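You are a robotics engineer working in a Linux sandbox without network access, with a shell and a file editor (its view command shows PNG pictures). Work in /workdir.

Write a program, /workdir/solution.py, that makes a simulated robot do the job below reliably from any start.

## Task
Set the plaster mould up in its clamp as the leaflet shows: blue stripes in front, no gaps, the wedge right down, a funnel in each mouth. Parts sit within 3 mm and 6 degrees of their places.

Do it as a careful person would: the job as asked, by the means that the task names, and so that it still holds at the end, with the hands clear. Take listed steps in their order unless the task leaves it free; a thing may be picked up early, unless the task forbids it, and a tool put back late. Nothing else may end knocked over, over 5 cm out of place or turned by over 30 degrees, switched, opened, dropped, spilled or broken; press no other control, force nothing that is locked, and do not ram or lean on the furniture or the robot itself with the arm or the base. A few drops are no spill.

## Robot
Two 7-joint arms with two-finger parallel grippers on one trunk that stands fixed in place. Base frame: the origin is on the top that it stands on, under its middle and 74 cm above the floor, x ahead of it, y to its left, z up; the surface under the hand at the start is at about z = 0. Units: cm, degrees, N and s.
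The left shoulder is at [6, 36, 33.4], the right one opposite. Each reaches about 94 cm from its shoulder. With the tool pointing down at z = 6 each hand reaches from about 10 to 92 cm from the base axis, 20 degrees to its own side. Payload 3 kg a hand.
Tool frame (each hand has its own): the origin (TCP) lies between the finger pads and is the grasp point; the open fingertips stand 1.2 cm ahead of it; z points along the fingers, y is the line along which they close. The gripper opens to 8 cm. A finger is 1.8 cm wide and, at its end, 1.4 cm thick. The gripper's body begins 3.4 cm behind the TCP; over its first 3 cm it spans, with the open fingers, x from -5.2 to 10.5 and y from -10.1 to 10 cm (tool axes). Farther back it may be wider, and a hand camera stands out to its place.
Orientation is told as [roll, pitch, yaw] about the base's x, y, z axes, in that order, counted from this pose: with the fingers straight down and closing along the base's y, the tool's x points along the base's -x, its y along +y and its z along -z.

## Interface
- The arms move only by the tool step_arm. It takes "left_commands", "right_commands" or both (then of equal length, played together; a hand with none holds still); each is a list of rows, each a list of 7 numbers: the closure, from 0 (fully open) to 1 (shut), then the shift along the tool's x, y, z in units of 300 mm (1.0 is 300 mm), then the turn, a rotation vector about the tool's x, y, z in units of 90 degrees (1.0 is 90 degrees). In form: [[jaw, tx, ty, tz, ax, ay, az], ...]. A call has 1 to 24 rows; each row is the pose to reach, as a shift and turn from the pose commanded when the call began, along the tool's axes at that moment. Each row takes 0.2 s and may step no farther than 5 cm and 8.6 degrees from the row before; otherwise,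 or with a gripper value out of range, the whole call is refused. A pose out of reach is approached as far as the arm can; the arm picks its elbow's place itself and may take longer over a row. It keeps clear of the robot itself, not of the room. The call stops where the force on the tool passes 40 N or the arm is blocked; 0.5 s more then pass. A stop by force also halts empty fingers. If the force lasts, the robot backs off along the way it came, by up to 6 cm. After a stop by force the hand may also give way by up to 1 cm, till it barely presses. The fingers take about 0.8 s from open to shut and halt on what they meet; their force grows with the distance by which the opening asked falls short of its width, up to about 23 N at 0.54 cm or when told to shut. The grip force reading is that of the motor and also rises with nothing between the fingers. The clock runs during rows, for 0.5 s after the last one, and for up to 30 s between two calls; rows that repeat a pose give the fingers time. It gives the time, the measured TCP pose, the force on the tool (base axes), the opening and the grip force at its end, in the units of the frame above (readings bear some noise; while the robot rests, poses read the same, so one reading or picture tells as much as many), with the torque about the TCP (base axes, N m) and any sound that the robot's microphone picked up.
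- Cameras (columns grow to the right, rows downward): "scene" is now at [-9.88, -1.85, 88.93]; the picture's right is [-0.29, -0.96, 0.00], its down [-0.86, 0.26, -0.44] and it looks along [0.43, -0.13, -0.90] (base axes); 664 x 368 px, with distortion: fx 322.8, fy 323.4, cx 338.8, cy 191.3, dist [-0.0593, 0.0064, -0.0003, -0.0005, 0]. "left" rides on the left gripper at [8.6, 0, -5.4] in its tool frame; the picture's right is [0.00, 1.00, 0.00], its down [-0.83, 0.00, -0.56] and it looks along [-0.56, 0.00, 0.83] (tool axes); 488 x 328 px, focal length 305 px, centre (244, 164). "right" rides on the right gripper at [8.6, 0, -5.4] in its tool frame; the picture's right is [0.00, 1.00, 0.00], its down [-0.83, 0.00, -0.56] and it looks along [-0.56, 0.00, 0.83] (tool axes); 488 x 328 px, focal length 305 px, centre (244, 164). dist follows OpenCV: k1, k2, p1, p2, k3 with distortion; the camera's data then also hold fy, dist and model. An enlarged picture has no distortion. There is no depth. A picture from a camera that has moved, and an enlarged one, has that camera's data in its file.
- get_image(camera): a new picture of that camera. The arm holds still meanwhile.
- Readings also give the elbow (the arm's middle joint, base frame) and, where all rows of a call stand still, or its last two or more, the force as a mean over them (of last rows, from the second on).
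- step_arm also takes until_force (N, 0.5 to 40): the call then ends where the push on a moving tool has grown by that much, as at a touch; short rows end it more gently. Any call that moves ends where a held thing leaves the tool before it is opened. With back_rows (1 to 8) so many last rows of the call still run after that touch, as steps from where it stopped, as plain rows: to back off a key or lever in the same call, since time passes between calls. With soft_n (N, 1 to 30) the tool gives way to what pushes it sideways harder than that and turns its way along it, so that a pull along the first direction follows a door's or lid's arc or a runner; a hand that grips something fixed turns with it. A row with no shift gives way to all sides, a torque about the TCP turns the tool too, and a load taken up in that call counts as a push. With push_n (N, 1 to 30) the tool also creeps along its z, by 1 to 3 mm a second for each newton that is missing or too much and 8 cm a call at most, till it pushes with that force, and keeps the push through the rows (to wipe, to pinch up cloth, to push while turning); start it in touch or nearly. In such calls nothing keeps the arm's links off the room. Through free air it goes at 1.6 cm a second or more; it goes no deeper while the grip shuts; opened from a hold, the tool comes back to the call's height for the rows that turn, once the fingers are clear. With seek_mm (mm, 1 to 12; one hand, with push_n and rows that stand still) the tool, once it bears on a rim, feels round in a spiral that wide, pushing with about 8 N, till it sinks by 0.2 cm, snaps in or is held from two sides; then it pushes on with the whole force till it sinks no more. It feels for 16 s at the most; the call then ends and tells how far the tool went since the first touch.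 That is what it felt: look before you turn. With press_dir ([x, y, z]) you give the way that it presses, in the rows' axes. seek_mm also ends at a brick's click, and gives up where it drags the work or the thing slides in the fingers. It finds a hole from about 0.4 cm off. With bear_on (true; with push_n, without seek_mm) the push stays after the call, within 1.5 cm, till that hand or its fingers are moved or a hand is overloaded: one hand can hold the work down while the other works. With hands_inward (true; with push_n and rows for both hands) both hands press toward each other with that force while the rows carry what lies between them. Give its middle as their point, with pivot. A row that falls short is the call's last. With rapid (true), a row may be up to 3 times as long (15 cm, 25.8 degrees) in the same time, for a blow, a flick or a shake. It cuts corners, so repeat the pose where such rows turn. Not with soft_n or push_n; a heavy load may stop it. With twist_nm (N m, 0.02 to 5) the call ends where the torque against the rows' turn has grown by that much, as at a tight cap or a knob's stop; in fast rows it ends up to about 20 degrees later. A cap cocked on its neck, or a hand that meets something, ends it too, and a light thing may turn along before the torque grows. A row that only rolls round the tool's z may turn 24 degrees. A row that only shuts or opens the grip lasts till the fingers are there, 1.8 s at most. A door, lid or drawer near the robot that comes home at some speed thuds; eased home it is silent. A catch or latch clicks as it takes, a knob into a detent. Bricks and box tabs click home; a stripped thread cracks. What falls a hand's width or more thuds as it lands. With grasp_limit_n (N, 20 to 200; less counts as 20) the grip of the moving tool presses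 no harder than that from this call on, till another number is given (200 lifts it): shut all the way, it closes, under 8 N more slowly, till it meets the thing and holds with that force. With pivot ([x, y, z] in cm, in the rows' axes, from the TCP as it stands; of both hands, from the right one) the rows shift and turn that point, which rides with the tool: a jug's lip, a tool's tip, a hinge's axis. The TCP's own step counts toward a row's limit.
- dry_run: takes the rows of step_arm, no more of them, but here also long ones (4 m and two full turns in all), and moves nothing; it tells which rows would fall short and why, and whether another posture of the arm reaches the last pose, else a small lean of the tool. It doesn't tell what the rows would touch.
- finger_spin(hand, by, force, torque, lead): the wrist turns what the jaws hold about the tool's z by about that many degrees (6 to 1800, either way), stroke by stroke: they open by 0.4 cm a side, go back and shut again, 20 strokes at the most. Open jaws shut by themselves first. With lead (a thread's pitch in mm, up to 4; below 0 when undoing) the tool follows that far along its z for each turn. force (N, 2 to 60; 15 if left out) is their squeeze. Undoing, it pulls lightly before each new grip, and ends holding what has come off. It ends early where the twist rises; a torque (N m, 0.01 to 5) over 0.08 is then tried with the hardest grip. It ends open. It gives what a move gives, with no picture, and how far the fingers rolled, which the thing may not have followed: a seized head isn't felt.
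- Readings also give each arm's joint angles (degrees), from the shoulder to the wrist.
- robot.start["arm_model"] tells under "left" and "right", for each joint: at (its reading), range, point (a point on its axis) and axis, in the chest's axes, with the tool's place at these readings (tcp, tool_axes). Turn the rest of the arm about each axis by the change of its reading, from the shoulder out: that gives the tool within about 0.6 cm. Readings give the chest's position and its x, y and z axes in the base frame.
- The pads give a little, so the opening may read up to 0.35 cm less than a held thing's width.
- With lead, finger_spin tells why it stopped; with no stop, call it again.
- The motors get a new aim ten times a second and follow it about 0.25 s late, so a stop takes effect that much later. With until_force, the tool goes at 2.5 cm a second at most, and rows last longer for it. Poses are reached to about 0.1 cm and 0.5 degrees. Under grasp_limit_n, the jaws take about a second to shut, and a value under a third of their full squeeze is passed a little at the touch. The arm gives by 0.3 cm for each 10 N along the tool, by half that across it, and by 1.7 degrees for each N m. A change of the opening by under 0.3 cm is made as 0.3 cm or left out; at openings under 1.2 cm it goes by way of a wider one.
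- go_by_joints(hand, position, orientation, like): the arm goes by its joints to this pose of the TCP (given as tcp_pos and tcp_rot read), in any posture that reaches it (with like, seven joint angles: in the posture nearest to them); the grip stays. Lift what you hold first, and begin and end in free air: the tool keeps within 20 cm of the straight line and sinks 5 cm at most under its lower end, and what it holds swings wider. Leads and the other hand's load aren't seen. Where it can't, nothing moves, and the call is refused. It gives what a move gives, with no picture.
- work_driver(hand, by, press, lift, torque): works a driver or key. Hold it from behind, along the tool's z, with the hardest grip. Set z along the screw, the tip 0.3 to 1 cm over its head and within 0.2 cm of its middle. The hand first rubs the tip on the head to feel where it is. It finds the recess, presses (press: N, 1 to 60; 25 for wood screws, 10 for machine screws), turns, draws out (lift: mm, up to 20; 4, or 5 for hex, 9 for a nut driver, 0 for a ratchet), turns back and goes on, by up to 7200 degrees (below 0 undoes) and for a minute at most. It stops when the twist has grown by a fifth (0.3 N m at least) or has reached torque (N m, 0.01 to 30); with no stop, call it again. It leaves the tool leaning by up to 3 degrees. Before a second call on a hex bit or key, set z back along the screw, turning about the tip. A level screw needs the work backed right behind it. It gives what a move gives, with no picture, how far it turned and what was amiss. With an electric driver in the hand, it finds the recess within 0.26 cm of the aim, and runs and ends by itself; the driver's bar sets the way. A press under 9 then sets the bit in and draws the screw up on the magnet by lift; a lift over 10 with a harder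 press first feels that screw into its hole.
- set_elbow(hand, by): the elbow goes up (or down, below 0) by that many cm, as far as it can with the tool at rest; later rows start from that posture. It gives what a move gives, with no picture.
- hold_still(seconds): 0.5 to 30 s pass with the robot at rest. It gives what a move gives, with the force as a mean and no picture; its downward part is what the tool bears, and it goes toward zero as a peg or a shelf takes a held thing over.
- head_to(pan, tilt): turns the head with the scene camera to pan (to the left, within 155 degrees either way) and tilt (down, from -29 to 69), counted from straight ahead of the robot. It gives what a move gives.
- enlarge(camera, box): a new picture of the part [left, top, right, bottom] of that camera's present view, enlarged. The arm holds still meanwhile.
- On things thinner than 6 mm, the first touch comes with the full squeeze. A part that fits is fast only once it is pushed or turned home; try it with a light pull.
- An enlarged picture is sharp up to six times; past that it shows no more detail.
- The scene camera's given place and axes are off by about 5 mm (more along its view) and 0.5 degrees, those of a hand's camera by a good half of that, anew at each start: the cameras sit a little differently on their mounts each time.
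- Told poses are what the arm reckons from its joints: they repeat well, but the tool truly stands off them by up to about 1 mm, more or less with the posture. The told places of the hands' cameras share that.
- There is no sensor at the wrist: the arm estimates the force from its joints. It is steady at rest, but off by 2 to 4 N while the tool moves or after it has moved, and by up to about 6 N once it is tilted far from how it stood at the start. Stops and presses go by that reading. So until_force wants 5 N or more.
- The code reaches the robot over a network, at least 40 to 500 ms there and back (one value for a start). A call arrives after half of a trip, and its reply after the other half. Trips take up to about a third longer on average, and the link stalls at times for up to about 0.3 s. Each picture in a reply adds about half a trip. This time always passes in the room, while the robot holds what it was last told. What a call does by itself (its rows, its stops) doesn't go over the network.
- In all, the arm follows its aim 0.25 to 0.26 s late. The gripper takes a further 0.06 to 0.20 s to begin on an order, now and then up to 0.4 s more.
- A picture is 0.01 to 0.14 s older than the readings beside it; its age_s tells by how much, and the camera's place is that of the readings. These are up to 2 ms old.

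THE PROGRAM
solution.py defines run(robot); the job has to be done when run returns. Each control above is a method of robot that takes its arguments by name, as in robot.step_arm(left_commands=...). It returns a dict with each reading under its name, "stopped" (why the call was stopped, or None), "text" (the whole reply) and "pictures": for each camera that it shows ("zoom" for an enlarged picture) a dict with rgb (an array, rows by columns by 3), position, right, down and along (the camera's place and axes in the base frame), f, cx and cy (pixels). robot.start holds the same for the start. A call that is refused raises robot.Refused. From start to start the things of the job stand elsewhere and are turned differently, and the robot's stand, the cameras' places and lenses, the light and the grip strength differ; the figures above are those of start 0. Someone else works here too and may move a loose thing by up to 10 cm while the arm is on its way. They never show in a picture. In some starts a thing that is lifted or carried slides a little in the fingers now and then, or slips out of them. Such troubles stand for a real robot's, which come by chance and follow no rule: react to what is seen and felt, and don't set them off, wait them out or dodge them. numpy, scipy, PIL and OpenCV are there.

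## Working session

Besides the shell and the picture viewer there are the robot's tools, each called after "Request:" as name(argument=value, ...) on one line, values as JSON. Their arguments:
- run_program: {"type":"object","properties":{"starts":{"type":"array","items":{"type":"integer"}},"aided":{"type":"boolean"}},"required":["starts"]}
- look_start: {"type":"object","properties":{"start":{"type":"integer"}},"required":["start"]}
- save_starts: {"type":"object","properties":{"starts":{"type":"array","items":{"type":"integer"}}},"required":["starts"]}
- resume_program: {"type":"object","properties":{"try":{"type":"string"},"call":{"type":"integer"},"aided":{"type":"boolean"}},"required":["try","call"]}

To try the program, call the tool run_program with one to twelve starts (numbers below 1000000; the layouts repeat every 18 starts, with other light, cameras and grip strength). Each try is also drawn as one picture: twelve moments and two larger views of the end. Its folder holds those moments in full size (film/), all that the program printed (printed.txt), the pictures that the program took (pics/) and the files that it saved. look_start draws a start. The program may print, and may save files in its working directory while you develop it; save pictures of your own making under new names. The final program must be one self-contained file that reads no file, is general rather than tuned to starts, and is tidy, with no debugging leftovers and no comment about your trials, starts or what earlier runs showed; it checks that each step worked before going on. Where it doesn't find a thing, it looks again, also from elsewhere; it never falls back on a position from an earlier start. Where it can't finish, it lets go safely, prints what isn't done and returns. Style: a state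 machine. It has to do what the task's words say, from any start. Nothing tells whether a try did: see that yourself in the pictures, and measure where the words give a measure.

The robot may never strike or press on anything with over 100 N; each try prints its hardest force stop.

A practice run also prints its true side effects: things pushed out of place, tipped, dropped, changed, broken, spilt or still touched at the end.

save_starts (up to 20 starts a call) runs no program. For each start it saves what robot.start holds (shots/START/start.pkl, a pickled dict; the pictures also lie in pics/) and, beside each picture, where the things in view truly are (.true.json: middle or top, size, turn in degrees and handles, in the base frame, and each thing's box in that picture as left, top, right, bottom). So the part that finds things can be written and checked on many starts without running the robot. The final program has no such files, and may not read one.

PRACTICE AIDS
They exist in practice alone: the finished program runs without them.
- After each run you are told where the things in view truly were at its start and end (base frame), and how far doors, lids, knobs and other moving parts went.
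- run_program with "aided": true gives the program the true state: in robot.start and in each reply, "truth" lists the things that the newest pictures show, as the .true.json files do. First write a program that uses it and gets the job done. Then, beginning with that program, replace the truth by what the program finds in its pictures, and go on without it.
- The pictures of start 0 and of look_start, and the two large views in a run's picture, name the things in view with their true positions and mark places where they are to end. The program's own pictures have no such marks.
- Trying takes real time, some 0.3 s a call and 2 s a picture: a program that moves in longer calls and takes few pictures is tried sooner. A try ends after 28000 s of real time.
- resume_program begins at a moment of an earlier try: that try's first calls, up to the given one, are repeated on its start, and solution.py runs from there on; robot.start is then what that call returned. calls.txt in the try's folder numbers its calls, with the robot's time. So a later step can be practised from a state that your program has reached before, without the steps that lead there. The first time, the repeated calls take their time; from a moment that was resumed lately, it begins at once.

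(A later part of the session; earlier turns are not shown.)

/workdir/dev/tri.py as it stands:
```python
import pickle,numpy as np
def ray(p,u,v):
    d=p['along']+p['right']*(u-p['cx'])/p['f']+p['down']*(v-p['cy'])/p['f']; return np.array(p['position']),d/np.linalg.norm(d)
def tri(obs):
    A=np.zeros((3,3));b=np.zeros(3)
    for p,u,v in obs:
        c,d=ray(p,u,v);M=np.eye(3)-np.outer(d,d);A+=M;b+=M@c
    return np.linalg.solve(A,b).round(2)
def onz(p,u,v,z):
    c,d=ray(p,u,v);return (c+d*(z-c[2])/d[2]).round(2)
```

```bash
cd /workdir && cat src/10_geometry.py src/20_kinematics.py dev/xlib.py dev/sheet.py
```

```text
import itertools
from dataclasses import dataclass, field

import cv2
import numpy as np
from scipy.spatial import ConvexHull
from scipy.spatial.transform import Rotation

EX, EY, EZ = np.eye(3)
HANDS = ("left", "right")
TOOL_DOWN = np.diag([-1.0, 1.0, -1.0])


# ---------------------------------------------------------------- geometry (cm, degrees)

def unit(v):
    v = np.asarray(v, float)
    return v / np.maximum(np.linalg.norm(v, axis=-1, keepdims=True), 1e-12)


def turn(axis, degrees):
    """Rotation matrix about a unit axis, or a stack of them for an array of angles."""
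    a = np.radians(np.asarray(degrees, float))[..., None, None]
    k = np.cross(np.eye(3), axis)
    return np.eye(3) + np.sin(a) * k + (1 - np.cos(a)) * (k @ k)


def rotation_vector(matrix):
    return Rotation.from_matrix(matrix).as_rotvec(degrees=True)


def rotation_matrix(vector):
    return Rotation.from_rotvec(vector, degrees=True).as_matrix()


def frame(position=(0, 0, 0), rotation=np.eye(3)):
    position, rotation = np.asarray(position, float), np.asarray(rotation, float)
    out = np.zeros(np.broadcast_shapes(position.shape[:-1], rotation.shape[:-2]) + (4, 4))
    out[..., :3, :3], out[..., :3, 3], out[..., 3, 3] = rotation, position, 1
    return out


def inverse(pose):
    back = np.swapaxes(pose[..., :3, :3], -1, -2)
    return frame(-(back @ pose[..., :3, 3:])[..., 0], back)


def apply(pose, points):
    return np.asarray(points, float) @ np.swapaxes(pose[..., :3, :3], -1, -2) + (
        pose[:3, 3] if pose.ndim == 2 else pose[..., None, :3, 3])


def shifted(pose, shift):
    return frame(shift) @ pose


def raised(pose, height):
    return shifted(pose, (0, 0, height))


def heading(pose):
    return np.degrees(np.arctan2(pose[1, 0], pose[0, 0]))


def distance(a, b):
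    return np.linalg.norm(a[:3, 3] - b[:3, 3])


def angle_between(a, b):
    return np.linalg.norm(rotation_vector(a[:3, :3].T @ b[:3, :3]))


def angle_of(u, v):
    return np.degrees(np.arccos(np.clip(np.dot(unit(u), unit(v)), -1, 1)))


def angle_about(axis, u, v):
    """Signed angle that turns u towards v about the axis."""
    along = (u @ axis) * (v @ axis)
    return np.degrees(np.arctan2(np.cross(u, v) @ axis, (u * v).sum(-1) - along))


def blend(a, b, shares):
    """Poses on the straight way from a to b."""
    shares = np.asarray(shares, float)[:, None]
    spin = rotation_vector(a[:3, :3].T @ b[:3, :3])
    return frame(a[:3, 3] + shares * (b[:3, 3] - a[:3, 3]), a[:3, :3] @ rotation_matrix(shares * spin))


class Boxes:
    """Oriented boxes, each a pose and three half sizes."""

    def __init__(self, poses, halves):
        self.poses = np.asarray(poses, float).reshape(-1, 4, 4)
        self.halves = np.asarray(halves, float).reshape(-1, 3)

    @staticmethod
    def spanning(*spans):
        spans = np.array(spans, float).reshape(-1, 3, 2)
        return Boxes(frame(spans.mean(2)), (spans[..., 1] - spans[..., 0]) / 2)

    @staticmethod
    def joined(groups):
        groups = list(groups)
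        return Boxes(np.concatenate([g.poses for g in groups]), np.concatenate([g.halves for g in groups]))

    def at(self, pose):
        return Boxes(pose @ self.poses, self.halves)

    def grown(self, by):
        return Boxes(self.poses, self.halves + by)

    def gap_to_points(self, points):
        """Distance from each point to the nearest box."""
        local = np.einsum("bji,...bj->...bi", self.poses[:, :3, :3], points[..., None, :] - self.poses[:, :3, 3])
        return np.linalg.norm(np.maximum(np.abs(local) - self.halves, 0), axis=-1).min(-1)

    def gap(self, poses, other, enough=3.0):
        """For each pose of these boxes, a lower bound of their distance to the other boxes."""
        poses = np.asarray(poses).reshape(-1, 4, 4)
        mine = poses[:, None] @ self.poses
        reach = (np.abs(mine[..., :3, :3]) @ self.halves[..., None])[..., 0]
        theirs = (np.abs(other.poses[:, :3, :3]) @ other.halves[..., None])[..., 0]
        apart = np.abs(mine[:, :, None, :3, 3] - other.poses[:, :3, 3]) - reach[:, :, None] - theirs
        n, i, j = np.nonzero(apart.max(-1) < enough)
        a, b = np.swapaxes(mine[n, i, :3, :3], 1, 2), np.swapaxes(other.poses[j, :3, :3], 1, 2)
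        axes = np.concatenate([a, b, unit(np.cross(a[:, :, None], b[:, None]).reshape(-1, 9, 3) + 1e-9)], 1)
        offset = (mine[n, i, :3, 3] - other.poses[j, :3, 3])[..., None]
        free = (np.abs(axes @ offset) - np.abs(axes @ np.swapaxes(a, 1, 2)) @ self.halves[i][..., None]
                - np.abs(axes @ np.swapaxes(b, 1, 2)) @ other.halves[j][..., None])
        out = np.full(len(poses), float(enough))
        np.minimum.at(out, n, free[..., 0].max(1, initial=-np.inf))
        return out
# ---------------------------------------------------------------- arm kinematics

def two_turns(outer, inner, start, end):
    """Both pairs of angles, about two square axes, that take start to end (nan where there is none)."""
    a, b = end @ outer, start @ inner
    rest = (start * start).sum(-1) - a * a - b * b
    side = np.sqrt(np.where(rest >= 0, rest, np.nan))[..., None] * np.cross(outer, inner)
    middle = a[..., None] * outer + b[..., None] * inner + np.stack([side, -side])
    return angle_about(outer, middle, end), angle_about(inner, start, middle)


class Chain:
    """The joints of one arm, as they lie when all of them read zero."""

    def __init__(self, model, chest):
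        self.limits = np.array(model["range"], float)
        self.axes = unit(np.array(model["axis"]) @ chest[:3, :3].T)
        self.points = apply(chest, model["point"])
        straight = self.links(-np.array(model["at"]))
        tool = frame(model["tcp"], Rotation.from_matrix(np.transpose(model["tool_axes"])).as_matrix())
        self.tool = straight[6] @ chest @ tool
        self.axes = np.einsum("nij,nj->ni", straight[:, :3, :3], self.axes)
        self.points = apply(straight, self.points[:, None])[:, 0]
        self.shoulder, self.wrist = self.points[0], self.points[4]

    def joint(self, i, angle):
        rotation = turn(self.axes[i], angle)
        return frame(self.points[i] - rotation @ self.points[i], rotation)

    def links(self, angles):
        out = [self.joint(0, angles[..., 0])]
        for i in range(1, 7):
            out.append(out[-1] @ self.joint(i, angles[..., i]))
        return np.stack(out, -3)

    def tool_pose(self, angles):
        return self.links(angles)[..., 6, :, :] @ self.tool

    def postures(self, pose, step=3.0):
        """All joint angles within the limits that give the pose, with the last joint in steps."""
        q7 = np.arange(self.limits[6, 0] + 1, self.limits[6, 1], step)
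        body = pose @ inverse(self.tool) @ self.joint(6, -q7)
        span = np.linalg.norm(apply(body, self.wrist[None])[:, 0] - self.shoulder, axis=-1)
        fore, upper = self.wrist - self.points[3], self.shoulder - self.points[3]
        cosine = (fore @ fore + upper @ upper - span ** 2) / (2 * np.linalg.norm(fore) * np.linalg.norm(upper))
        bend = np.degrees(np.arccos(np.where(np.abs(cosine) <= 1, cosine, np.nan)))
        q4 = angle_about(self.axes[3], fore, upper) % 360 - bend
        q5, q6 = two_turns(self.axes[4], self.axes[5],
                           apply(inverse(body), self.shoulder[None])[:, 0] - self.wrist,
                           apply(self.joint(3, -q4), self.shoulder[None])[:, 0] - self.wrist)
        lower = turn(self.axes[3], q4) @ turn(self.axes[4], q5) @ turn(self.axes[5], q6)
        ball = body[:, :3, :3] @ np.swapaxes(lower, -1, -2)
        upper_axis = ball @ self.axes[2]
        q1, q2 = two_turns(self.axes[0], self.axes[1], np.broadcast_to(self.axes[2], upper_axis.shape), upper_axis)
        rolled = np.swapaxes(turn(self.axes[0], q1) @ turn(self.axes[1], q2), -1, -2) @ ball
        q3 = angle_about(self.axes[2], self.axes[1], rolled @ self.axes[1])
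        angles = np.stack(np.broadcast_arrays(q1, q2, q3, q4, q5, q6, q7), -1).reshape(-1, 7)
        angles = (angles - self.limits[:, 0]) % 360 + self.limits[:, 0]
        return angles[(angles <= self.limits[:, 1]).all(1)]

    def slack(self, angles):
        return np.minimum(angles - self.limits[:, 0], self.limits[:, 1] - angles)
import numpy as np, pickle
from scipy.spatial.transform import Rotation as Rot
R0=np.diag([-1.,1,-1])
def Rrpy(r): return Rot.from_euler('xyz',r,degrees=True).as_matrix()@R0
class X:
    def __init__(s,robot):
        s.r=robot; s.last=robot.start; s.jaw={'left':0,'right':0}; s.log=[]
    def pose(s,h): return np.array(s.last[h+'_tcp_pos']),Rrpy(s.last[h+'_tcp_rot'])
    def step(s,h,rows,**k):
        s.last=s.r.step_arm(**{h+'_commands':[[float(v) for v in r] for r in rows]},**k)
        if s.last['stopped']: print('STOP',s.last['stopped'])
        return s.last
    def move(s,h,p,R=None,step=4.0,**k):
        for it in range(4):
            p0,Rc=s.pose(h)
            if R is None: R=Rc
            d=Rc.T@(np.array(p,float)-p0); w=Rot.from_matrix(Rc.T@R).as_rotvec(degrees=True)
            n=max(1,int(np.ceil(max(np.linalg.norm(d)/step,np.linalg.norm(w)/8.3))))
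            rows=[[s.jaw[h],*(d*(i+1)/n/30),*(w*(i+1)/n/90)] for i in range(min(n,24))]
            r=s.step(h,rows,**k)
            if n<=24 or r['stopped']: return r
    def grip(s,h,w,**k):
        s.jaw[h]=1-w/8
        return s.step(h,[[s.jaw[h],0,0,0,0,0,0]]*2,**k)
    def pic(s,cam,box=None,tag=''):
        r=s.r.enlarge(camera=cam,box=box) if box else s.r.get_image(camera=cam)
        p=dict(list(r['pictures'].values())[0]); p['cam']=cam; p['tag']=tag; p['truth']=r.get('truth')
        p['read']={k:v for k,v in s.last.items() if k not in('pictures','truth','text')}
        s.log.append(p); return p
    def save(s,n='log.pkl'): pickle.dump(s.log,open(n,'wb'))
    def brief(s,h):
        l=s.last; return f"{l['clock']} {l[h+'_tcp_pos']} {l[h+'_tcp_rot']} F{l[h+'_force']} T{l[h+'_wrist_torque']} w{l[h+'_gripper_width']} g{l[h+'_grasp_force']} q{l[h+'_joint angles']}"
import pickle,sys,cv2,numpy as np
def sheet(ims,cols=4,out='v/a.png',size=None):
    size=size or ims[0].shape[1::-1]
    ims=[cv2.resize(i,size,interpolation=cv2.INTER_AREA if i.shape[1]>size[0] else cv2.INTER_CUBIC) for i in ims]
    while len(ims)%cols: ims.append(np.zeros_like(ims[0]))
    cv2.imwrite(out,np.vstack([np.hstack(ims[i:i+cols]) for i in range(0,len(ims),cols)]))
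if __name__=='__main__':
    L=pickle.load(open(sys.argv[1],'rb'))
    idx=eval(sys.argv[2]) if len(sys.argv)>2 else range(len(L))
    ims=[]
    for i in idx:
        im=L[i]['rgb'][:,:,::-1].copy(); cv2.putText(im,f"{i} {L[i].get('tag','')}",(5,18),0,.6,(0,255,0),1); ims.append(im)
    sheet(ims,int(sys.argv[3]) if len(sys.argv)>3 else 4,size=eval(sys.argv[4]) if len(sys.argv)>4 else None)
```

```bash
cd /workdir && cat dev/fitdims.py; cat ls_truth.py
```

```text
"""offline: fit dimensions of a parametric wire model"""
import pickle,numpy as np,cv2,sys
from scipy.spatial.transform import Rotation as Rot
from scipy.spatial import ConvexHull
from scipy.ndimage import map_coordinates
def hull(v):
    e=ConvexHull(v).equations; return np.unique(e.round(6),axis=0)
def prism(profile,v0,v1):
    "profile in (x,z), extruded along y"
    a=np.array([[x,v0,z] for x,z in profile],float); b=a.copy(); b[:,1]=v1; n=len(a)
    E=[[a[i],a[(i+1)%n]] for i in range(n)]+[[b[i],b[(i+1)%n]] for i in range(n)]+[[a[i],b[i]] for i in range(n)]
    return np.array(E),np.vstack([a,b])
def box(x0,x1,y0,y1,z0,z1): return prism([(x0,z0),(x1,z0),(x1,z1),(x0,z1)],y0,y1)
def cam(p,c):
    c=c+p.get('own',0)
    R=np.array([p['right'],p['down'],p['along']]); C=np.array(p['position'])+R.T@c[:3]
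    return C,Rot.from_rotvec(c[3:]/57.3).as_matrix()@R
def proj(p,c,X):
    C,R=cam(p,c); Y=(X-C)@R.T
    return np.stack([p['cx']+p['f']*Y[:,0]/Y[:,2],p['cy']+p['f']*Y[:,1]/Y[:,2]],1)
def hidden(X,C,solids):
    D=C-X; D/=np.linalg.norm(D,axis=1)[:,None]; out=np.zeros(len(X),bool)
    for e in solids:
        s=X@e[:,:3].T+e[:,3]+0.01; d=D@e[:,:3].T
        with np.errstate(divide='ignore',invalid='ignore'): t=-s/d
        lo=np.where(d<0,t,0).max(1).clip(0); hi=np.where(d>0,t,1e9).min(1)
        out|=hi>lo+1e-6
    return out
def run(pics,build,P,free,camfree=True,radii=(10,7,5,3,2,2),out=None,c0=None,step=.3,prior=1):
    c=np.zeros(6) if c0 is None else c0.copy()
    for p in pics: p['g']=cv2.GaussianBlur(p['rgb'].astype(np.float32),(0,0),.7)
    for rad in radii:
        E,S=build(P); S=[hull(v) for v in S]
        ids=[];ts=[]
        for i,(a,b) in enumerate(E):
            n=max(1,int(np.linalg.norm(b-a)/step)); ids+=[i]*n; ts+=list((np.arange(n)+.5)/n)
        ids=np.array(ids);ts=np.array(ts)[:,None]
        pts=lambda E:E[ids,0]*(1-ts)+E[ids,1]*ts
        X=pts(E);T=E[ids,1]-E[ids,0];T/=np.linalg.norm(T,axis=1)[:,None]
        M=[]
        for p in pics:
            C,R=cam(p,c);uv=proj(p,c,X);t=proj(p,c,X+.01*T)-uv;t/=np.linalg.norm(t,axis=1)[:,None];n=np.stack([-t[:,1],t[:,0]],1)
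            H,W=p['g'].shape[:2]
            k=np.where(~hidden(X,C,S)&(uv[:,0]>5)&(uv[:,0]<W-5)&(uv[:,1]>5)&(uv[:,1]<H-5)&((X-C)@R[2]>1))[0]
            o=np.arange(-rad-1,rad+1.01,.5)
            if len(k)==0: M.append((k,uv[k],n[k],np.zeros(0)));continue
            prof=0
            for a in(-2,0,2):
                q=uv[k,None]+n[k,None]*o[None,:,None]+a*t[k,None]-.5
                prof=prof+cv2.remap(p['g'],q[...,0].astype('f'),q[...,1].astype('f'),cv2.INTER_LINEAR)/3
            g=np.linalg.norm(prof[:,2:]-prof[:,:-2],axis=2);o=o[1:-1]
            pk=(g[:,1:-1]>=g[:,2:])&(g[:,1:-1]>g[:,:-2])
            sc=np.where(pk,np.minimum(g[:,1:-1],12)*np.exp(-.5*(o[1:-1]/(rad*.6))**2),0);j=sc.argmax(1)+1;r=np.arange(len(k))
            a,b,d=g[r,j-1],g[r,j],g[r,j+1];off=o[j]+.5*.5*(a-d)/np.minimum(a-2*b+d,-1e-6)
            ok=(sc.max(1)>0)&(b>4)
            M.append((k[ok],(uv[k]+n[k]*off[:,None])[ok],n[k][ok],np.minimum(b[ok]/15,1)))
        x0=np.r_[[P[k] for k in free],c].astype(float)
        def res(x):
            Q=dict(P);Q.update(zip(free,x));Xx=pts(build(Q)[0]);cc=x[-6:]
            return np.concatenate([((proj(p,cc,Xx[k])-m)*n).sum(1)*w for p,(k,m,n,w) in zip(pics,M)]+[cc/np.array([.3]*3+[.3]*3)*(prior if camfree else 0),(x-x0)*np.r_[[1.]*len(free),[0 if camfree else 1e4]*6]])
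        from scipy.optimize import least_squares
        s=least_squares(res,x0,loss='cauchy',f_scale=max(.4,rad/5),max_nfev=15)
        P.update(zip(free,s.x));c=s.x[-6:]
    print({k:round(float(P[k]),3) for k in free},'cam',c.round(3),'med',np.median(abs(s.fun)).round(3))
    if out:
        ims=[]
        E,S=build(P);X=pts(E);S=[hull(v) for v in S]
        for p in pics:
            im=cv2.resize(p['rgb'][:,:,::-1],None,fx=2,fy=2,interpolation=cv2.INTER_CUBIC);C,R=cam(p,c)
            for u in proj(p,c,X[~hidden(X,C,S)]):
                if abs(u).max()<2000: cv2.circle(im,tuple(int(v) for v in (u*2-.5)*8),10,(0,255,0),-1,cv2.LINE_AA,3)
            ims.append(im)
        return P,c,ims
    return P,c
def place(E,S,P):
    R=Rot.from_euler('z',P['yaw'],degrees=True).as_matrix();t=np.array([P['X'],P['Y'],P.get('Z',0)])
    return E@R.T+t,[s@R.T+t for s in S]
def score(pics,build,P,c,step=.4):
    E,S=build(P); S=[hull(v) for v in S]
    X=[];T=[];W=[]
    for a,b in E:
        l=np.linalg.norm(b-a);n=max(1,int(l/step));t=((np.arange(n)+.5)/n)[:,None];X.append(a*(1-t)+b*t);T+=[(b-a)/max(l,1e-6)]*n;W+=[l/n]*n
    X=np.vstack(X);T=np.array(T);W=np.array(W);tot=0
    for p in pics:
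        if 'g' not in p:p['g']=cv2.GaussianBlur(p['rgb'].astype(np.float32),(0,0),.7)
        C,R=cam(p,c);uv=proj(p,c,X);H,Wd=p['g'].shape[:2]
        k=np.where((uv[:,0]>5)&(uv[:,0]<Wd-5)&(uv[:,1]>5)&(uv[:,1]<H-5)&((X-C)@R[2]>1))[0]
        if len(k)==0: continue
        k=k[~hidden(X[k],C,S)]
        if len(k)==0: continue
        t=proj(p,c,X[k]+.01*T[k])-uv[k];t/=np.linalg.norm(t,axis=1)[:,None]+1e-9;n=np.stack([-t[:,1],t[:,0]],1)
        q=uv[k,None]+n[:,None]*np.array([-1.,1])[None,:,None]-.5
        pr=cv2.remap(p['g'],q[...,0].astype('f'),q[...,1].astype('f'),cv2.INTER_LINEAR)
        tot+=(np.sqrt(np.linalg.norm(pr[:,0]-pr[:,1],axis=1))*W[k]-2*W[k]).sum()
    return tot
def ascend(pics,build,P,c,keys,span=.5,n=11):
    for k in keys:
        vs=P[k]+np.linspace(-span,span,n);P[k]=vs[np.argmax([score(pics,build,{**P,k:v},c) for v in vs])]
    print({k:round(float(P[k]),2) for k in keys})

def own(pics,build,P,c,radii=(5,3,2)):
    import io,contextlib
    for p in pics:
        with contextlib.redirect_stdout(io.StringIO()):
            q=dict(p); o=q.pop('own',np.zeros(6)); q['own']=c
            _,d=run([q],build,dict(P),[],radii=radii,c0=o,prior=6)
        p['own']=d
import json,glob,pickle
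for s in range(18):
    th={}
    for c in ['scene','left','right']:
        for t in json.load(open(f'shots/{s}/pics/000_{c}.true.json'))['things']:
            th[(t['name'],tuple(t['centre']))]=t
    d=pickle.load(open(f'shots/{s}/start.pkl','rb'))
    print('== start',s,d['left_tcp_pos'],d['right_tcp_pos'],d['head pan, tilt'],d['chest position'],d['pictures']['scene']['position'])
    for t in th.values():
        print('  ',t['name'],t['centre'],t['size'],t['yaw'],t['tilt'],t['foot_top_z'],{k:v for k,v in t.items() if k not in('name','centre','size','yaw','tilt','foot_top_z','box')} or '')
```

View /workdir/start0/pics/000_scene.png

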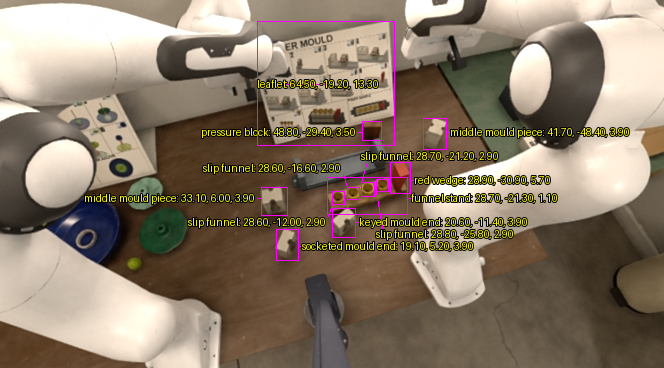

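```bash
cd /workdir && python3 ls_truth.py | cut -c1-110 | grep -v "slip funnel" | head -200
```

```text
== start 0 [54.75, 3.33, 27.13] [48.8, -45.19, 28.65] [-16.8, 63.6] [-0.01, -0.0, 33.41] [-9.88 -1.85 88.93]
   keyed mould end [20.6, -11.4, 3.9] [3.3, 5.6, 7.8] -155.0 0 [0.0, 7.8] 
   middle mould piece [33.1, 6.0, 3.9] [4.5, 5.6, 7.8] -4.0 0 [0.0, 7.8] 
   middle mould piece [41.7, -48.4, 3.9] [4.5, 5.6, 7.8] 49.0 0 [0.0, 7.8] 
   socketed mould end [19.1, 5.2, 3.9] [3.0, 5.6, 7.8] 54.0 0 [0.0, 7.8] 
   pressure block [48.8, -29.4, 3.5] [2.0, 5.6, 7.0] 166.0 0 [0.0, 7.0] 
   red wedge [28.9, -30.9, 5.7] [2.9, 4.4, 10.4] -89.0 0 [0.5, 10.9] 
   leaflet [64.5, -19.2, 13.3] [42.0, 19.3, 26.5] -90.0 0 [0.0, 26.5] 
   funnel stand [28.7, -21.3, 1.1] [23.5, 5.6, 2.2] -89.0 0 [0.0, 2.2] 
== start 1 [49.89, 22.36, 31.44] [58.4, -25.56, 29.98] [-0.2, 64.7] [-0.02, -0.02, 33.4] [-9.730e+00 -2.000e-0
   keyed mould end [15.5, -5.4, 3.9] [3.3, 5.6, 7.8] 35.0 0 [0.0, 7.8] 
   middle mould piece [31.7, -32.9, 3.9] [4.5, 5.6, 7.8] 130.0 0 [0.0, 7.8] 
   middle mould piece [35.4, 22.2, 3.9] [4.5, 5.6, 7.8] 25.0 0 [0.0, 7.8] 
   middle mould piece [40.0, -37.0, 3.9] [4.5, 5.6, 7.8] 99.0 0 [0.0, 7.8] 
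   socketed mould end [20.2, 26.0, 3.9] [3.0, 5.6, 7.8] -2.0 0 [0.0, 7.8] 
   pressure block [50.0, -34.8, 3.5] [2.0, 5.6, 7.0] 111.0 0 [0.0, 7.0] 
   red wedge [25.3, -24.0, 0.8] [2.9, 4.4, 10.4] -178.0 83 [-1.3, 2.9] 
   leaflet [55.8, -4.1, 13.3] [42.0, 19.3, 26.5] -85.0 0 [0.0, 26.5] 
   large fountain dish [34.5, 49.5, 1.3] [14.0, 14.0, 2.6] -90.0 0 [0.0, 2.6] 
   middle fountain dish [48.5, 54.5, 1.3] [10.8, 10.8, 2.6] -90.0 0 [0.0, 2.6] 
== start 2 [50.46, 44.36, 29.47] [64.1, 0.45, 34.16] [4.2, 64.2] [-0.01, 0.01, 33.39] [-9.71  0.46 88.86]
   keyed mould end [24.8, 24.3, 3.9] [3.3, 5.6, 7.8] -155.0 0 [0.0, 7.8] 
   middle mould piece [17.5, -21.7, 3.9] [4.5, 5.6, 7.8] 170.0 0 [0.0, 7.8] 
   middle mould piece [27.3, 33.1, 3.9] [4.5, 5.6, 7.8] 73.0 0 [0.0, 7.8] 
   middle mould piece [44.4, -31.9, 3.9] [4.5, 5.6, 7.8] -137.0 0 [0.0, 7.8] 
   socketed mould end [46.1, 20.3, 3.9] [3.0, 5.6, 7.8] -1.0 0 [0.0, 7.8] 
   pressure block [45.4, -1.7, 3.5] [2.0, 5.6, 7.0] -11.0 0 [0.0, 7.0] 
   red wedge [30.6, -8.5, 5.7] [2.9, 4.4, 10.4] -69.0 0 [0.5, 10.9] 
   leaflet [61.0, 6.6, 13.3] [42.0, 19.3, 26.5] -87.0 0 [0.0, 26.5] 
   middle fountain dish [48.5, 64.5, 1.3] [10.8, 10.8, 2.6] -90.0 0 [0.0, 2.6] 
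   large fountain dish [34.5, 59.5, 1.3] [14.0, 14.0, 2.6] -90.0 0 [0.0, 2.6] 
== start 3 [53.67, 27.56, 30.58] [53.0, -27.83, 28.08] [-9.6, 62.4] [0.01, 0.01, 33.39] [-9.54 -1.1  89.07]
   keyed mould end [24.3, 22.0, 3.9] [3.3, 5.6, 7.8] -33.0 0 [0.0, 7.8] 
   middle mould piece [32.6, -29.0, 3.9] [4.5, 5.6, 7.8] 159.0 0 [0.0, 7.8] 
   middle mould piece [44.4, 24.0, 3.9] [4.5, 5.6, 7.8] 49.0 0 [0.0, 7.8] 
   middle mould piece [45.5, -43.9, 3.9] [4.5, 5.6, 7.8] -77.0 0 [0.0, 7.8] 
   socketed mould end [40.9, 9.8, 3.9] [3.0, 5.6, 7.8] 60.0 0 [0.0, 7.8] 
   pressure block [49.6, -6.3, 3.5] [2.0, 5.6, 7.0] -5.0 0 [0.0, 7.0] 
   red wedge [27.5, -21.4, 5.7] [2.9, 4.4, 10.4] -90.0 0 [0.5, 10.9] 
   leaflet [62.9, -6.7, 13.3] [42.0, 19.3, 26.5] -88.0 0 [0.0, 26.5] 
   middle fountain dish [48.5, 49.5, 1.3] [10.8, 10.8, 2.6] -90.0 0 [0.0, 2.6] 
   large fountain dish [34.5, 44.5, 1.3] [14.0, 14.0, 2.6] -90.0 0 [0.0, 2.6] 
   funnel stand [27.5, -11.7, 1.1] [23.5, 5.6, 2.2] -90.0 0 [0.0, 2.2] 
== start 4 [54.39, -4.1, 27.13] [6.92, -78.01, 33.09] [-62.1, 58.2] [0.01, -0.01, 33.4] [-12.7   -6.24  89.57]
   keyed mould end [45.1, -41.5, 3.9] [3.3, 5.6, 7.8] 177.0 0 [0.0, 7.8] 
   middle mould piece [20.3, -74.4, 3.9] [4.5, 5.6, 7.8] 15.0 0 [0.0, 7.8] 
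   middle mould piece [12.6, -15.5, 3.9] [4.5, 5.6, 7.8] 25.0 0 [0.0, 7.8] 
   middle mould piece [10.9, -52.0, 3.9] [4.5, 5.6, 7.8] 116.0 0 [0.0, 7.8] 
   socketed mould end [50.1, -31.9, 3.9] [3.0, 5.6, 7.8] -169.0 0 [0.0, 7.8] 
   pressure block [40.9, -81.6, 3.5] [2.0, 5.6, 7.0] -131.0 0 [0.0, 7.0] 
   red wedge [38.5, -71.3, 0.8] [2.9, 4.4, 10.4] -126.0 83 [-1.3, 2.9] 
   middle fountain dish [48.5, 14.5, 1.3] [10.8, 10.8, 2.6] -90.0 0 [0.0, 2.6] 
   large fountain dish [34.5, 9.5, 1.3] [14.0, 14.0, 2.6] -90.0 0 [0.0, 2.6] 
   leaflet [64.9, 32.0, 13.3] [42.0, 19.3, 26.5] -90.0 0 [0.0, 26.5] 
   bud spout [26.5, 18.0, 1.9] [3.1, 3.1, 3.7] 90.0 0 [0.0, 3.7] 
   blue underglaze pot [17.5, -107.8, 2.3] [4.2, 4.2, 4.6] -100.0 0 [0.0, 4.6] 
== start 5 [53.83, 15.33, 29.64] [55.66, -21.68, 35.67] [-12.6, 60.4] [-0.01, 0.02, 33.4] [-9.37 -1.48 89.31]
   keyed mould end [45.8, 19.8, 3.9] [3.3, 5.6, 7.8] -180.0 0 [0.0, 7.8] 
   middle mould piece [16.8, -8.1, 3.9] [4.5, 5.6, 7.8] -42.0 0 [0.0, 7.8] 
   middle mould piece [49.7, 4.3, 3.9] [4.5, 5.6, 7.8] -170.0 0 [0.0, 7.8] 
   middle mould piece [47.7, -27.5, 3.9] [4.5, 5.6, 7.8] -60.0 0 [0.0, 7.8] 
   socketed mould end [49.6, -6.2, 3.9] [3.0, 5.6, 7.8] 42.0 0 [0.0, 7.8] 
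   pressure block [38.4, -37.9, 3.5] [2.0, 5.6, 7.0] 58.0 0 [0.0, 7.0] 
   red wedge [30.8, -25.3, 0.8] [2.9, 4.4, 10.4] 138.0 83 [-1.3, 2.9] 
   leaflet [64.3, 1.6, 13.3] [42.0, 19.3, 26.5] -91.0 0 [0.0, 26.5] 
   funnel stand [30.2, 2.1, 1.1] [23.5, 5.6, 2.2] -96.0 0 [0.0, 2.2] 
== start 6 [52.92, 34.62, 28.64] [53.76, -18.42, 32.74] [-4.5, 65.0] [0.01, 0.0, 33.41] [-9.8  -0.49 88.78]
   keyed mould end [33.1, 15.3, 3.9] [3.3, 5.6, 7.8] 29.0 0 [0.0, 7.8] 
   middle mould piece [16.6, -17.9, 3.9] [4.5, 5.6, 7.8] 76.0 0 [0.0, 7.8] 
   middle mould piece [44.9, 28.7, 3.9] [4.5, 5.6, 7.8] 30.0 0 [0.0, 7.8] 
   middle mould piece [31.6, -35.2, 3.9] [4.5, 5.6, 7.8] 13.0 0 [0.0, 7.8] 
   socketed mould end [34.7, 25.7, 3.9] [3.0, 5.6, 7.8] -151.0 0 [0.0, 7.8] 
   pressure block [24.2, -46.4, 3.5] [2.0, 5.6, 7.0] 152.0 0 [0.0, 7.0] 
   red wedge [26.8, -24.4, 0.8] [2.9, 4.4, 10.4] 52.0 83 [-1.3, 2.9] 
   leaflet [61.5, -18.4, 13.3] [42.0, 19.3, 26.5] -100.0 0 [0.0, 26.5] 
   middle fountain dish [48.5, 54.5, 1.3] [10.8, 10.8, 2.6] -90.0 0 [0.0, 2.6] 
   large fountain dish [34.5, 49.5, 1.3] [14.0, 14.0, 2.6] -90.0 0 [0.0, 2.6] 
   leaflet [64.8, 72.0, 13.3] [42.0, 19.3, 26.5] -90.0 0 [0.0, 26.5] 
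   funnel stand [27.0, -3.8, 1.1] [23.5, 5.6, 2.2] -77.0 0 [0.0, 2.2] 
== start 7 [56.18, 15.71, 36.11] [49.38, -28.89, 30.34] [-18.4, 63.0] [0.02, 0.0, 33.41] [-9.86 -2.05 89.  ]
   keyed mould end [36.8, 12.5, 3.9] [3.3, 5.6, 7.8] -173.0 0 [0.0, 7.8] 
   middle mould piece [24.5, -3.4, 3.9] [4.5, 5.6, 7.8] 9.0 0 [0.0, 7.8] 
   middle mould piece [48.4, 4.0, 3.9] [4.5, 5.6, 7.8] 44.0 0 [0.0, 7.8] 
   middle mould piece [20.2, -38.8, 3.9] [4.5, 5.6, 7.8] -8.0 0 [0.0, 7.8] 
   socketed mould end [28.5, 24.8, 3.9] [3.0, 5.6, 7.8] -97.0 0 [0.0, 7.8] 
   pressure block [50.1, -26.0, 3.5] [2.0, 5.6, 7.0] -106.0 0 [0.0, 7.0] 
   red wedge [30.9, -35.0, 5.7] [2.9, 4.4, 10.4] -87.0 0 [0.5, 10.9] 
   leaflet [64.8, -7.2, 13.3] [42.0, 19.3, 26.5] -90.0 0 [0.0, 26.5] 
   funnel stand [30.5, -25.4, 1.1] [23.5, 5.6, 2.2] -87.0 0 [0.0, 2.2] 
== start 8 [55.35, 11.94, 27.77] [51.16, -41.41, 32.6] [-25.0, 64.1] [0.01, -0.0, 33.39] [-10.26  -2.69  88.88
   keyed mould end [20.6, -4.9, 3.9] [3.3, 5.6, 7.8] 175.0 0 [0.0, 7.8] 
   middle mould piece [28.7, -30.6, 3.9] [4.5, 5.6, 7.8] 82.0 0 [0.0, 7.8] 
   middle mould piece [21.1, 8.6, 3.9] [4.5, 5.6, 7.8] 108.0 0 [0.0, 7.8] 
   middle mould piece [44.2, -36.5, 3.9] [4.5, 5.6, 7.8] 40.0 0 [0.0, 7.8] 
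   socketed mould end [50.6, -7.3, 3.9] [3.0, 5.6, 7.8] -179.0 0 [0.0, 7.8] 
   pressure block [18.9, -15.7, 3.5] [2.0, 5.6, 7.0] 4.0 0 [0.0, 7.0] 
   red wedge [26.1, -19.7, 3.0] [2.9, 4.4, 10.4] 106.0 83 [0.9, 5.1] 
   leaflet [65.2, -9.2, 13.3] [42.0, 19.3, 26.5] -90.0 0 [0.0, 26.5] 
   funnel stand [28.7, -8.3, 1.1] [23.5, 5.6, 2.2] -95.0 0 [0.0, 2.2] 
   shipping label [43.5, -75.8, 7.5] [7.6, 11.4, 0.0] -90.0 0 [7.5, 7.6] 
== start 9 [54.39, 13.22, 31.84] [63.07, -29.26, 36.07] [-8.8, 63.9] [-0.0, 0.01, 33.42] [-9.72 -0.97 88.9 ]
   keyed mould end [35.6, 12.7, 3.9] [3.3, 5.6, 7.8] 36.0 0 [0.0, 7.8] 
   middle mould piece [37.2, -34.4, 3.9] [4.5, 5.6, 7.8] -2.0 0 [0.0, 7.8] 
   middle mould piece [31.4, 20.8, 3.9] [4.5, 5.6, 7.8] 114.0 0 [0.0, 7.8] 
   middle mould piece [41.6, -20.2, 3.9] [4.5, 5.6, 7.8] 3.0 0 [0.0, 7.8] 
   socketed mould end [29.0, 3.9, 3.9] [3.0, 5.6, 7.8] 100.0 0 [0.0, 7.8] 
   pressure block [27.4, -34.9, 3.5] [2.0, 5.6, 7.0] -158.0 0 [0.0, 7.0] 
   red wedge [26.4, -24.0, 5.7] [2.9, 4.4, 10.4] -78.0 0 [0.5, 10.9] 
   leaflet [55.8, -2.9, 13.3] [42.0, 19.3, 26.5] -91.0 0 [0.0, 26.5] 
== start 10 [46.68, 30.91, 29.2] [66.22, -15.38, 29.78] [-1.2, 63.1] [-0.01, 0.0, 33.41] [-9.53 -0.14 88.99]
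   keyed mould end [20.6, 21.5, 3.9] [3.3, 5.6, 7.8] 164.0 0 [0.0, 7.8] 
   middle mould piece [36.1, -27.9, 3.9] [4.5, 5.6, 7.8] 103.0 0 [0.0, 7.8] 
   middle mould piece [29.6, 20.4, 3.9] [4.5, 5.6, 7.8] -140.0 0 [0.0, 7.8] 
   middle mould piece [46.8, -25.2, 3.9] [4.5, 5.6, 7.8] 160.0 0 [0.0, 7.8] 
   socketed mould end [38.2, 21.1, 3.9] [3.0, 5.6, 7.8] -163.0 0 [0.0, 7.8] 
   pressure block [23.9, -27.8, 3.5] [2.0, 5.6, 7.0] -109.0 0 [0.0, 7.0] 
   red wedge [26.1, -15.6, 5.7] [2.9, 4.4, 10.4] -76.0 0 [0.5, 10.9] 
   leaflet [63.2, -2.5, 13.3] [42.0, 19.3, 26.5] -92.0 0 [0.0, 26.5] 
   large fountain dish [34.5, 49.5, 1.3] [14.0, 14.0, 2.6] -90.0 0 [0.0, 2.6] 
   middle fountain dish [48.5, 54.5, 1.3] [10.8, 10.8, 2.6] -90.0 0 [0.0, 2.6] 
   bud spout [26.5, 58.0, 1.9] [3.1, 3.1, 3.7] 90.0 0 [0.0, 3.7] 
== start 11 [48.88, 35.91, 37.2] [51.49, -3.55, 35.81] [-6.6, 67.8] [-0.0, 0.0, 33.39] [-10.19  -0.67  88.48]
   keyed mould end [25.4, 18.7, 3.9] [3.3, 5.6, 7.8] -47.0 0 [0.0, 7.8] 
   middle mould piece [40.6, -16.8, 3.9] [4.5, 5.6, 7.8] 179.0 0 [0.0, 7.8] 
   middle mould piece [9.0, 8.1, 3.9] [4.5, 5.6, 7.8] -146.0 0 [0.0, 7.8] 
   middle mould piece [38.7, -30.8, 3.9] [4.5, 5.6, 7.8] 22.0 0 [0.0, 7.8] 
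   socketed mould end [39.4, 24.7, 3.9] [3.0, 5.6, 7.8] -160.0 0 [0.0, 7.8] 
   pressure block [16.6, -18.5, 3.5] [2.0, 5.6, 7.0] 164.0 0 [0.0, 7.0] 
   red wedge [20.6, -9.9, 5.7] [2.9, 4.4, 10.4] -106.0 0 [0.5, 10.9] 
   leaflet [62.4, 11.6, 13.3] [42.0, 19.3, 26.5] -97.0 0 [0.0, 26.5] 
   funnel stand [23.3, -0.6, 1.1] [23.5, 5.6, 2.2] -106.0 0 [0.0, 2.2] 
== start 12 [45.13, 36.74, 34.26] [52.72, -8.83, 31.68] [-1.0, 65.0] [-0.0, 0.01, 33.41] [-9.78 -0.1  88.78]
   keyed mould end [33.8, 38.1, 3.9] [3.3, 5.6, 7.8] 164.0 0 [0.0, 7.8] 
   middle mould piece [48.7, -5.1, 3.9] [4.5, 5.6, 7.8] -160.0 0 [0.0, 7.8] 
   middle mould piece [29.5, 19.9, 3.9] [4.5, 5.6, 7.8] -62.0 0 [0.0, 7.8] 
   middle mould piece [33.7, -32.7, 3.9] [4.5, 5.6, 7.8] -74.0 0 [0.0, 7.8] 
   socketed mould end [13.5, 4.7, 3.9] [3.0, 5.6, 7.8] 122.0 0 [0.0, 7.8] 
   pressure block [46.6, -21.1, 3.5] [2.0, 5.6, 7.0] -48.0 0 [0.0, 7.0] 
   red wedge [24.6, -21.6, 0.8] [2.9, 4.4, 10.4] -138.0 83 [-1.3, 2.9] 
   leaflet [64.1, -1.5, 13.3] [42.0, 19.3, 26.5] -91.0 0 [0.0, 26.5] 
   large fountain dish [34.5, 54.5, 1.3] [14.0, 14.0, 2.6] -90.0 0 [0.0, 2.6] 
   funnel stand [27.5, -1.7, 1.1] [23.5, 5.6, 2.2] -90.0 0 [0.0, 2.2] 
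   middle fountain dish [48.5, 59.5, 1.3] [10.8, 10.8, 2.6] -90.0 0 [0.0, 2.6] 
== start 13 [61.46, 19.88, 32.48] [61.87, -29.59, 29.1] [-10.2, 61.1] [-0.0, 0.01, 33.38] [-9.4  -1.19 89.22]
   keyed mould end [47.5, -0.2, 3.9] [3.3, 5.6, 7.8] -97.0 0 [0.0, 7.8] 
   middle mould piece [16.3, -8.4, 3.9] [4.5, 5.6, 7.8] 58.0 0 [0.0, 7.8] 
   middle mould piece [36.1, 17.4, 3.9] [4.5, 5.6, 7.8] 158.0 0 [0.0, 7.8] 
   middle mould piece [57.2, -42.2, 3.9] [4.5, 5.6, 7.8] -141.0 0 [0.0, 7.8] 
   socketed mould end [47.7, 13.3, 3.9] [3.0, 5.6, 7.8] 170.0 0 [0.0, 7.8] 
   pressure block [44.7, -29.6, 3.5] [2.0, 5.6, 7.0] -151.0 0 [0.0, 7.0] 
   red wedge [33.1, -27.5, 0.8] [2.9, 4.4, 10.4] -164.0 83 [-1.3, 2.9] 
   leaflet [62.1, -1.8, 13.3] [42.0, 19.3, 26.5] -90.0 0 [0.0, 26.5] 
== start 14 [54.08, 18.68, 27.8] [48.05, -33.97, 27.75] [-2.7, 61.4] [0.01, -0.0, 33.4] [-9.33 -0.32 89.18]
   keyed mould end [38.6, 13.6, 3.9] [3.3, 5.6, 7.8] -125.0 0 [0.0, 7.8] 
   middle mould piece [14.0, -20.9, 3.9] [4.5, 5.6, 7.8] -161.0 0 [0.0, 7.8] 
   middle mould piece [11.0, -6.0, 3.9] [4.5, 5.6, 7.8] 174.0 0 [0.0, 7.8] 
   middle mould piece [31.1, -37.4, 3.9] [4.5, 5.6, 7.8] -60.0 0 [0.0, 7.8] 
   socketed mould end [14.4, 1.2, 3.9] [3.0, 5.6, 7.8] 71.0 0 [0.0, 7.8] 
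   pressure block [22.4, -27.3, 3.5] [2.0, 5.6, 7.0] -79.0 0 [0.0, 7.0] 
   red wedge [23.5, -16.3, 5.7] [2.9, 4.4, 10.4] -89.0 0 [0.5, 10.9] 
   leaflet [55.7, -14.9, 13.3] [42.0, 19.3, 26.5] -92.0 0 [0.0, 26.5] 
== start 15 [51.77, 42.79, 30.54] [51.3, -11.53, 32.61] [11.4, 69.5] [0.0, 0.01, 33.4] [-10.49   1.11  88.31]
   keyed mould end [45.1, 9.8, 3.9] [3.3, 5.6, 7.8] 93.0 0 [0.0, 7.8] 
   middle mould piece [4.9, -11.0, 3.9] [4.5, 5.6, 7.8] -160.0 0 [0.0, 7.8] 
   middle mould piece [37.3, 29.7, 3.9] [4.5, 5.6, 7.8] 174.0 0 [0.0, 7.8] 
   middle mould piece [43.4, -18.9, 3.9] [4.5, 5.6, 7.8] -87.0 0 [0.0, 7.8] 
   socketed mould end [38.7, 20.8, 3.9] [3.0, 5.6, 7.8] -16.0 0 [0.0, 7.8] 
   pressure block [15.5, -13.4, 3.5] [2.0, 5.6, 7.0] 6.0 0 [0.0, 7.0] 
   red wedge [31.8, -27.4, 0.8] [2.9, 4.4, 10.4] 41.0 83 [-1.3, 2.9] 
   leaflet [60.3, 1.0, 13.3] [42.0, 19.3, 26.5] -90.0 0 [0.0, 26.5] 
   middle fountain dish [43.5, 59.5, 1.3] [10.8, 10.8, 2.6] -90.0 0 [0.0, 2.6] 
   large fountain dish [29.5, 54.5, 1.3] [14.0, 14.0, 2.6] -90.0 0 [0.0, 2.6] 
   leaflet [59.8, 77.0, 13.3] [42.0, 19.3, 26.5] -90.0 0 [0.0, 26.5] 
== start 16 [54.54, 23.29, 28.49] [63.57, -20.19, 34.45] [-13.7, 61.2] [-0.0, 0.02, 33.39] [-9.5  -1.58 89.2 ]
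   keyed mould end [48.9, 21.2, 3.9] [3.3, 5.6, 7.8] 131.0 0 [0.0, 7.8] 
   middle mould piece [28.3, -40.7, 3.9] [4.5, 5.6, 7.8] -132.0 0 [0.0, 7.8] 
   middle mould piece [24.9, 15.3, 3.9] [4.5, 5.6, 7.8] 175.0 0 [0.0, 7.8] 
   middle mould piece [48.4, -27.7, 3.9] [4.5, 5.6, 7.8] 56.0 0 [0.0, 7.8] 
   socketed mould end [49.5, 10.9, 3.9] [3.0, 5.6, 7.8] -20.0 0 [0.0, 7.8] 
   pressure block [18.0, -13.1, 3.5] [2.0, 5.6, 7.0] 30.0 0 [0.0, 7.0] 
   red wedge [21.1, -24.3, 0.8] [2.9, 4.4, 10.4] 176.0 83 [-1.3, 2.9] 
   leaflet [64.2, -8.8, 13.3] [42.0, 19.3, 26.5] -90.0 0 [0.0, 26.5] 
   middle fountain dish [48.5, 54.5, 1.3] [10.8, 10.8, 2.6] -90.0 0 [0.0, 2.6] 
   large fountain dish [34.5, 49.5, 1.3] [14.0, 14.0, 2.6] -90.0 0 [0.0, 2.6] 
== start 17 [55.9, 8.52, 29.58] [45.8, -34.28, 33.47] [-22.5, 63.9] [-0.01, 0.01, 33.4] [-10.12  -2.44  88.9 ]
   keyed mould end [31.3, 4.8, 3.9] [3.3, 5.6, 7.8] -44.0 0 [0.0, 7.8] 
   middle mould piece [45.3, -43.4, 3.9] [4.5, 5.6, 7.8] -146.0 0 [0.0, 7.8] 
   middle mould piece [19.9, 11.9, 3.9] [4.5, 5.6, 7.8] 21.0 0 [0.0, 7.8] 
   middle mould piece [49.8, -25.7, 3.9] [4.5, 5.6, 7.8] 75.0 0 [0.0, 7.8] 
   socketed mould end [40.9, 10.7, 3.9] [3.0, 5.6, 7.8] 64.0 0 [0.0, 7.8] 
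   pressure block [47.9, -35.4, 3.5] [2.0, 5.6, 7.0] 98.0 0 [0.0, 7.0] 
   red wedge [26.7, -27.3, 5.7] [2.9, 4.4, 10.4] -86.0 0 [0.5, 10.9] 
   leaflet [65.2, -17.0, 13.3] [42.0, 19.3, 26.5] -90.0 0 [0.0, 26.5] 
   funnel stand [26.0, -17.7, 1.1] [23.5, 5.6, 2.2] -86.0 0 [0.0, 2.2] 
```

```bash
cd /workdir && cat dev/t1.py; python3 -c "
import pickle
d=pickle.load(open('shots/0/start.pkl','rb'))
print(d.keys()); print(d['text']); print(d['arm_model'])
print({k:(v if k!='rgb' else v.shape) for k,v in d['pictures']['scene'].items()})
"; ls runs/007_start16; cat runs/007_start16/calls.txt | head -30
```

```text
import sys; sys.path.insert(0,'dev')
from k import *
import pickle,time
from tri import onz
np.set_printoptions(precision=2,suppress=True,linewidth=150)
d=pickle.load(open('shots/10/start.pkl','rb'))
chest=frame(d['chest position'],np.transpose(d['chest axes']))
for h in HANDS:
    c=Chain(d['arm_model'][h],chest)
    print(c.axes.T,c.points.T,c.tool,sep='\n')
    q=np.array([10,-30,40,120,20,60,-30.]);T=c.tool_pose(q)
    t=time.time();Q=c.postures(T);print(time.time()-t,len(Q),abs(c.tool_pose(Q)-T).max(),Q[np.argmin(abs(Q-q).sum(1))])
    for q in([-20,-35,0,115,0,95,-20],[-20,-25,0,110,0,95,-20]): print(c.tool_pose(np.array(q,float))[:3])
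p=d['pictures']['scene']
for u,v in((338,272),(327,281),(347,281),(318,298),(358,298),(338,315)): print(onz(p,u,v,0),onz(p,u,v,3))
dict_keys(['stopped', 'text', 'clock', 'left_tcp_pos', 'left_tcp_rot', 'left_force', 'left_wrist_torque', 'left_gripper_width', 'left_grasp_force', 'left_joint angles', 'left_elbow', 'right_tcp_pos', 'right_tcp_rot', 'right_force', 'right_wrist_torque', 'right_gripper_width', 'right_grasp_force', 'right_joint angles', 'right_elbow', 'chest position', 'chest axes', 'head pan, tilt', 'pictures', 'arm_model'])
clock: 0.0
left_tcp_pos: [54.75, 3.33, 27.13]
left_tcp_rot: [0.0, 0.0, 0.0]
left_force: [0.0, 0.0, 0.0]
left_wrist_torque: [0.0, 0.0, 0.0]
left_gripper_width: 8.0
left_grasp_force: 0.0
left_joint angles: [29.9, 10.2, 4.1, 114.7, -0.9, 55.1, 34.4]
left_elbow: [17.6, 28.72, 63.0]
right_tcp_pos: [48.8, -45.19, 28.65]
right_tcp_rot: [0.0, 0.1, -0.1]
right_force: [0.0, 0.0, 0.0]
right_wrist_torque: [0.0, 0.0, 0.0]
right_gripper_width: 8.0
right_grasp_force: 0.1
right_joint angles: [-13.1, -15.6, 1.0, 142.9, 0.3, 52.8, -12.3]
right_elbow: [5.51, -35.7, 66.11]
chest position: [-0.01, -0.0, 33.41]
chest axes: [[1.0, 0.0004, 0.0], [-0.0004, 1.0, 0.0], [0.0, 0.0, 1.0]]
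head pan, tilt: [-16.8, 63.6]
{'left': {'at': [29.92, 10.21, 4.09, 114.74, -0.88, 55.1, 34.44], 'range': [[-164.0, 164.0], [-99.0, 99.0], [-164.0, 164.0], [6.0, 174.0], [-164.0, 164.0], [-33.0, 179.0], [-209.0, 119.0]], 'point': [[6.0, 36.0, 0.0], [6.0, 36.0, 0.0], [10.85, 33.21, 31.1], [17.58, 28.66, 29.65], [47.51, 8.27, 14.43], [47.51, 8.27, 14.43], [54.76, 3.3, 3.72]], 'axis': [[0.0, 0.0, -1.0], [0.4988, 0.8667, 0.0], [-0.1536, 0.0884, -0.9842], [0.5585, 0.8294, -0.0127], [-0.6761, 0.4639, 0.5724], [0.5658, 0.8246, -0.0001], [0.0003, -0.0001, 1.0]], 'slides': [False, False, False, False, False, False, False], 'tcp': [54.76, 3.3, -6.28], 'tool_axes': [[-1.0, 0.0003, 0.0003], [0.0003, 1.0, 0.0001], [-0.0003, 0.0001, -1.0]]}, 'right': {'at': [-13.13, -15.6, 0.96, 142.88, 0.35, 52.82, -12.33], 'range': [[-164.0, 164.0], [-99.0, 99.0], [-164.0, 164.0], [6.0, 174.0], [-164.0, 164.0], [-33.0, 179.0], [-209.0, 119.0]], 'point': [[6.0, -36.0, 0.0], [6.0, -36.0, 0.0], [-2.28, -34.07, 30.44], [5.49, -35.74, 32.66], [40.22, -43.33, 15.97], [40.22, -43.33, 15.97], [48.8, -45.21, 5.25]], 'axis': [[0.0, 0.0, 1.0], [0.2271, 0.9739, 0.0], [-0.262, 0.0611, 0.9631], [0.2114, 0.9774, -0.0045], [0.7772, -0.1709, -0.6057], [0.215, 0.9766, 0.0003], [-0.0016, 0.0007, -1.0]], 'slides': [False, False, False, False, False, False, False], 'tcp': [48.79, -45.21, -4.75], 'tool_axes': [[-1.0, 0.0015, 0.0016], [0.0015, 1.0, 0.0007], [-0.0016, 0.0007, -1.0]]}}
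{'position': array([-9.88, -1.85, 88.93]), 'right': array([-0.2888, -0.9574,  0.    ]), 'down': array([-0.8575,  0.2587, -0.4447]), 'along': array([ 0.4258, -0.1285, -0.8957]), 'f': 322.8, 'cx': 338.8, 'cy': 191.3, 'fy': 323.4, 'dist': array([-0.0593,  0.0064, -0.0003, -0.0005,  0.    ]), 'model': 'radial', 'age_s': 0.045, 'rgb': (368, 664, 3)}
calls.txt
film
film.png
log.pkl
pics
printed.txt
solution.py
1 2.9 s step_arm
2 4.7 s step_arm
3 6.6 s step_arm
4 7.9 s hold_still
5 8.0 s enlarge
6 9.6 s step_arm
7 10.7 s hold_still
8 10.8 s enlarge
9 12.8 s step_arm
10 13.9 s hold_still
11 14.0 s enlarge
12 16.0 s step_arm
13 17.1 s hold_still
14 17.2 s enlarge
15 19.2 s step_arm
16 20.3 s hold_still
17 20.4 s enlarge
18 22.8 s step_arm
19 24.0 s hold_still
20 24.0 s enlarge
21 26.1 s step_arm
22 27.1 s hold_still
23 27.2 s enlarge
24 28.9 s step_arm
25 29.9 s hold_still
26 30.0 s enlarge
27 32.0 s step_arm
28 33.1 s hold_still
29 33.2 s enlarge
30 35.4 s step_arm
```

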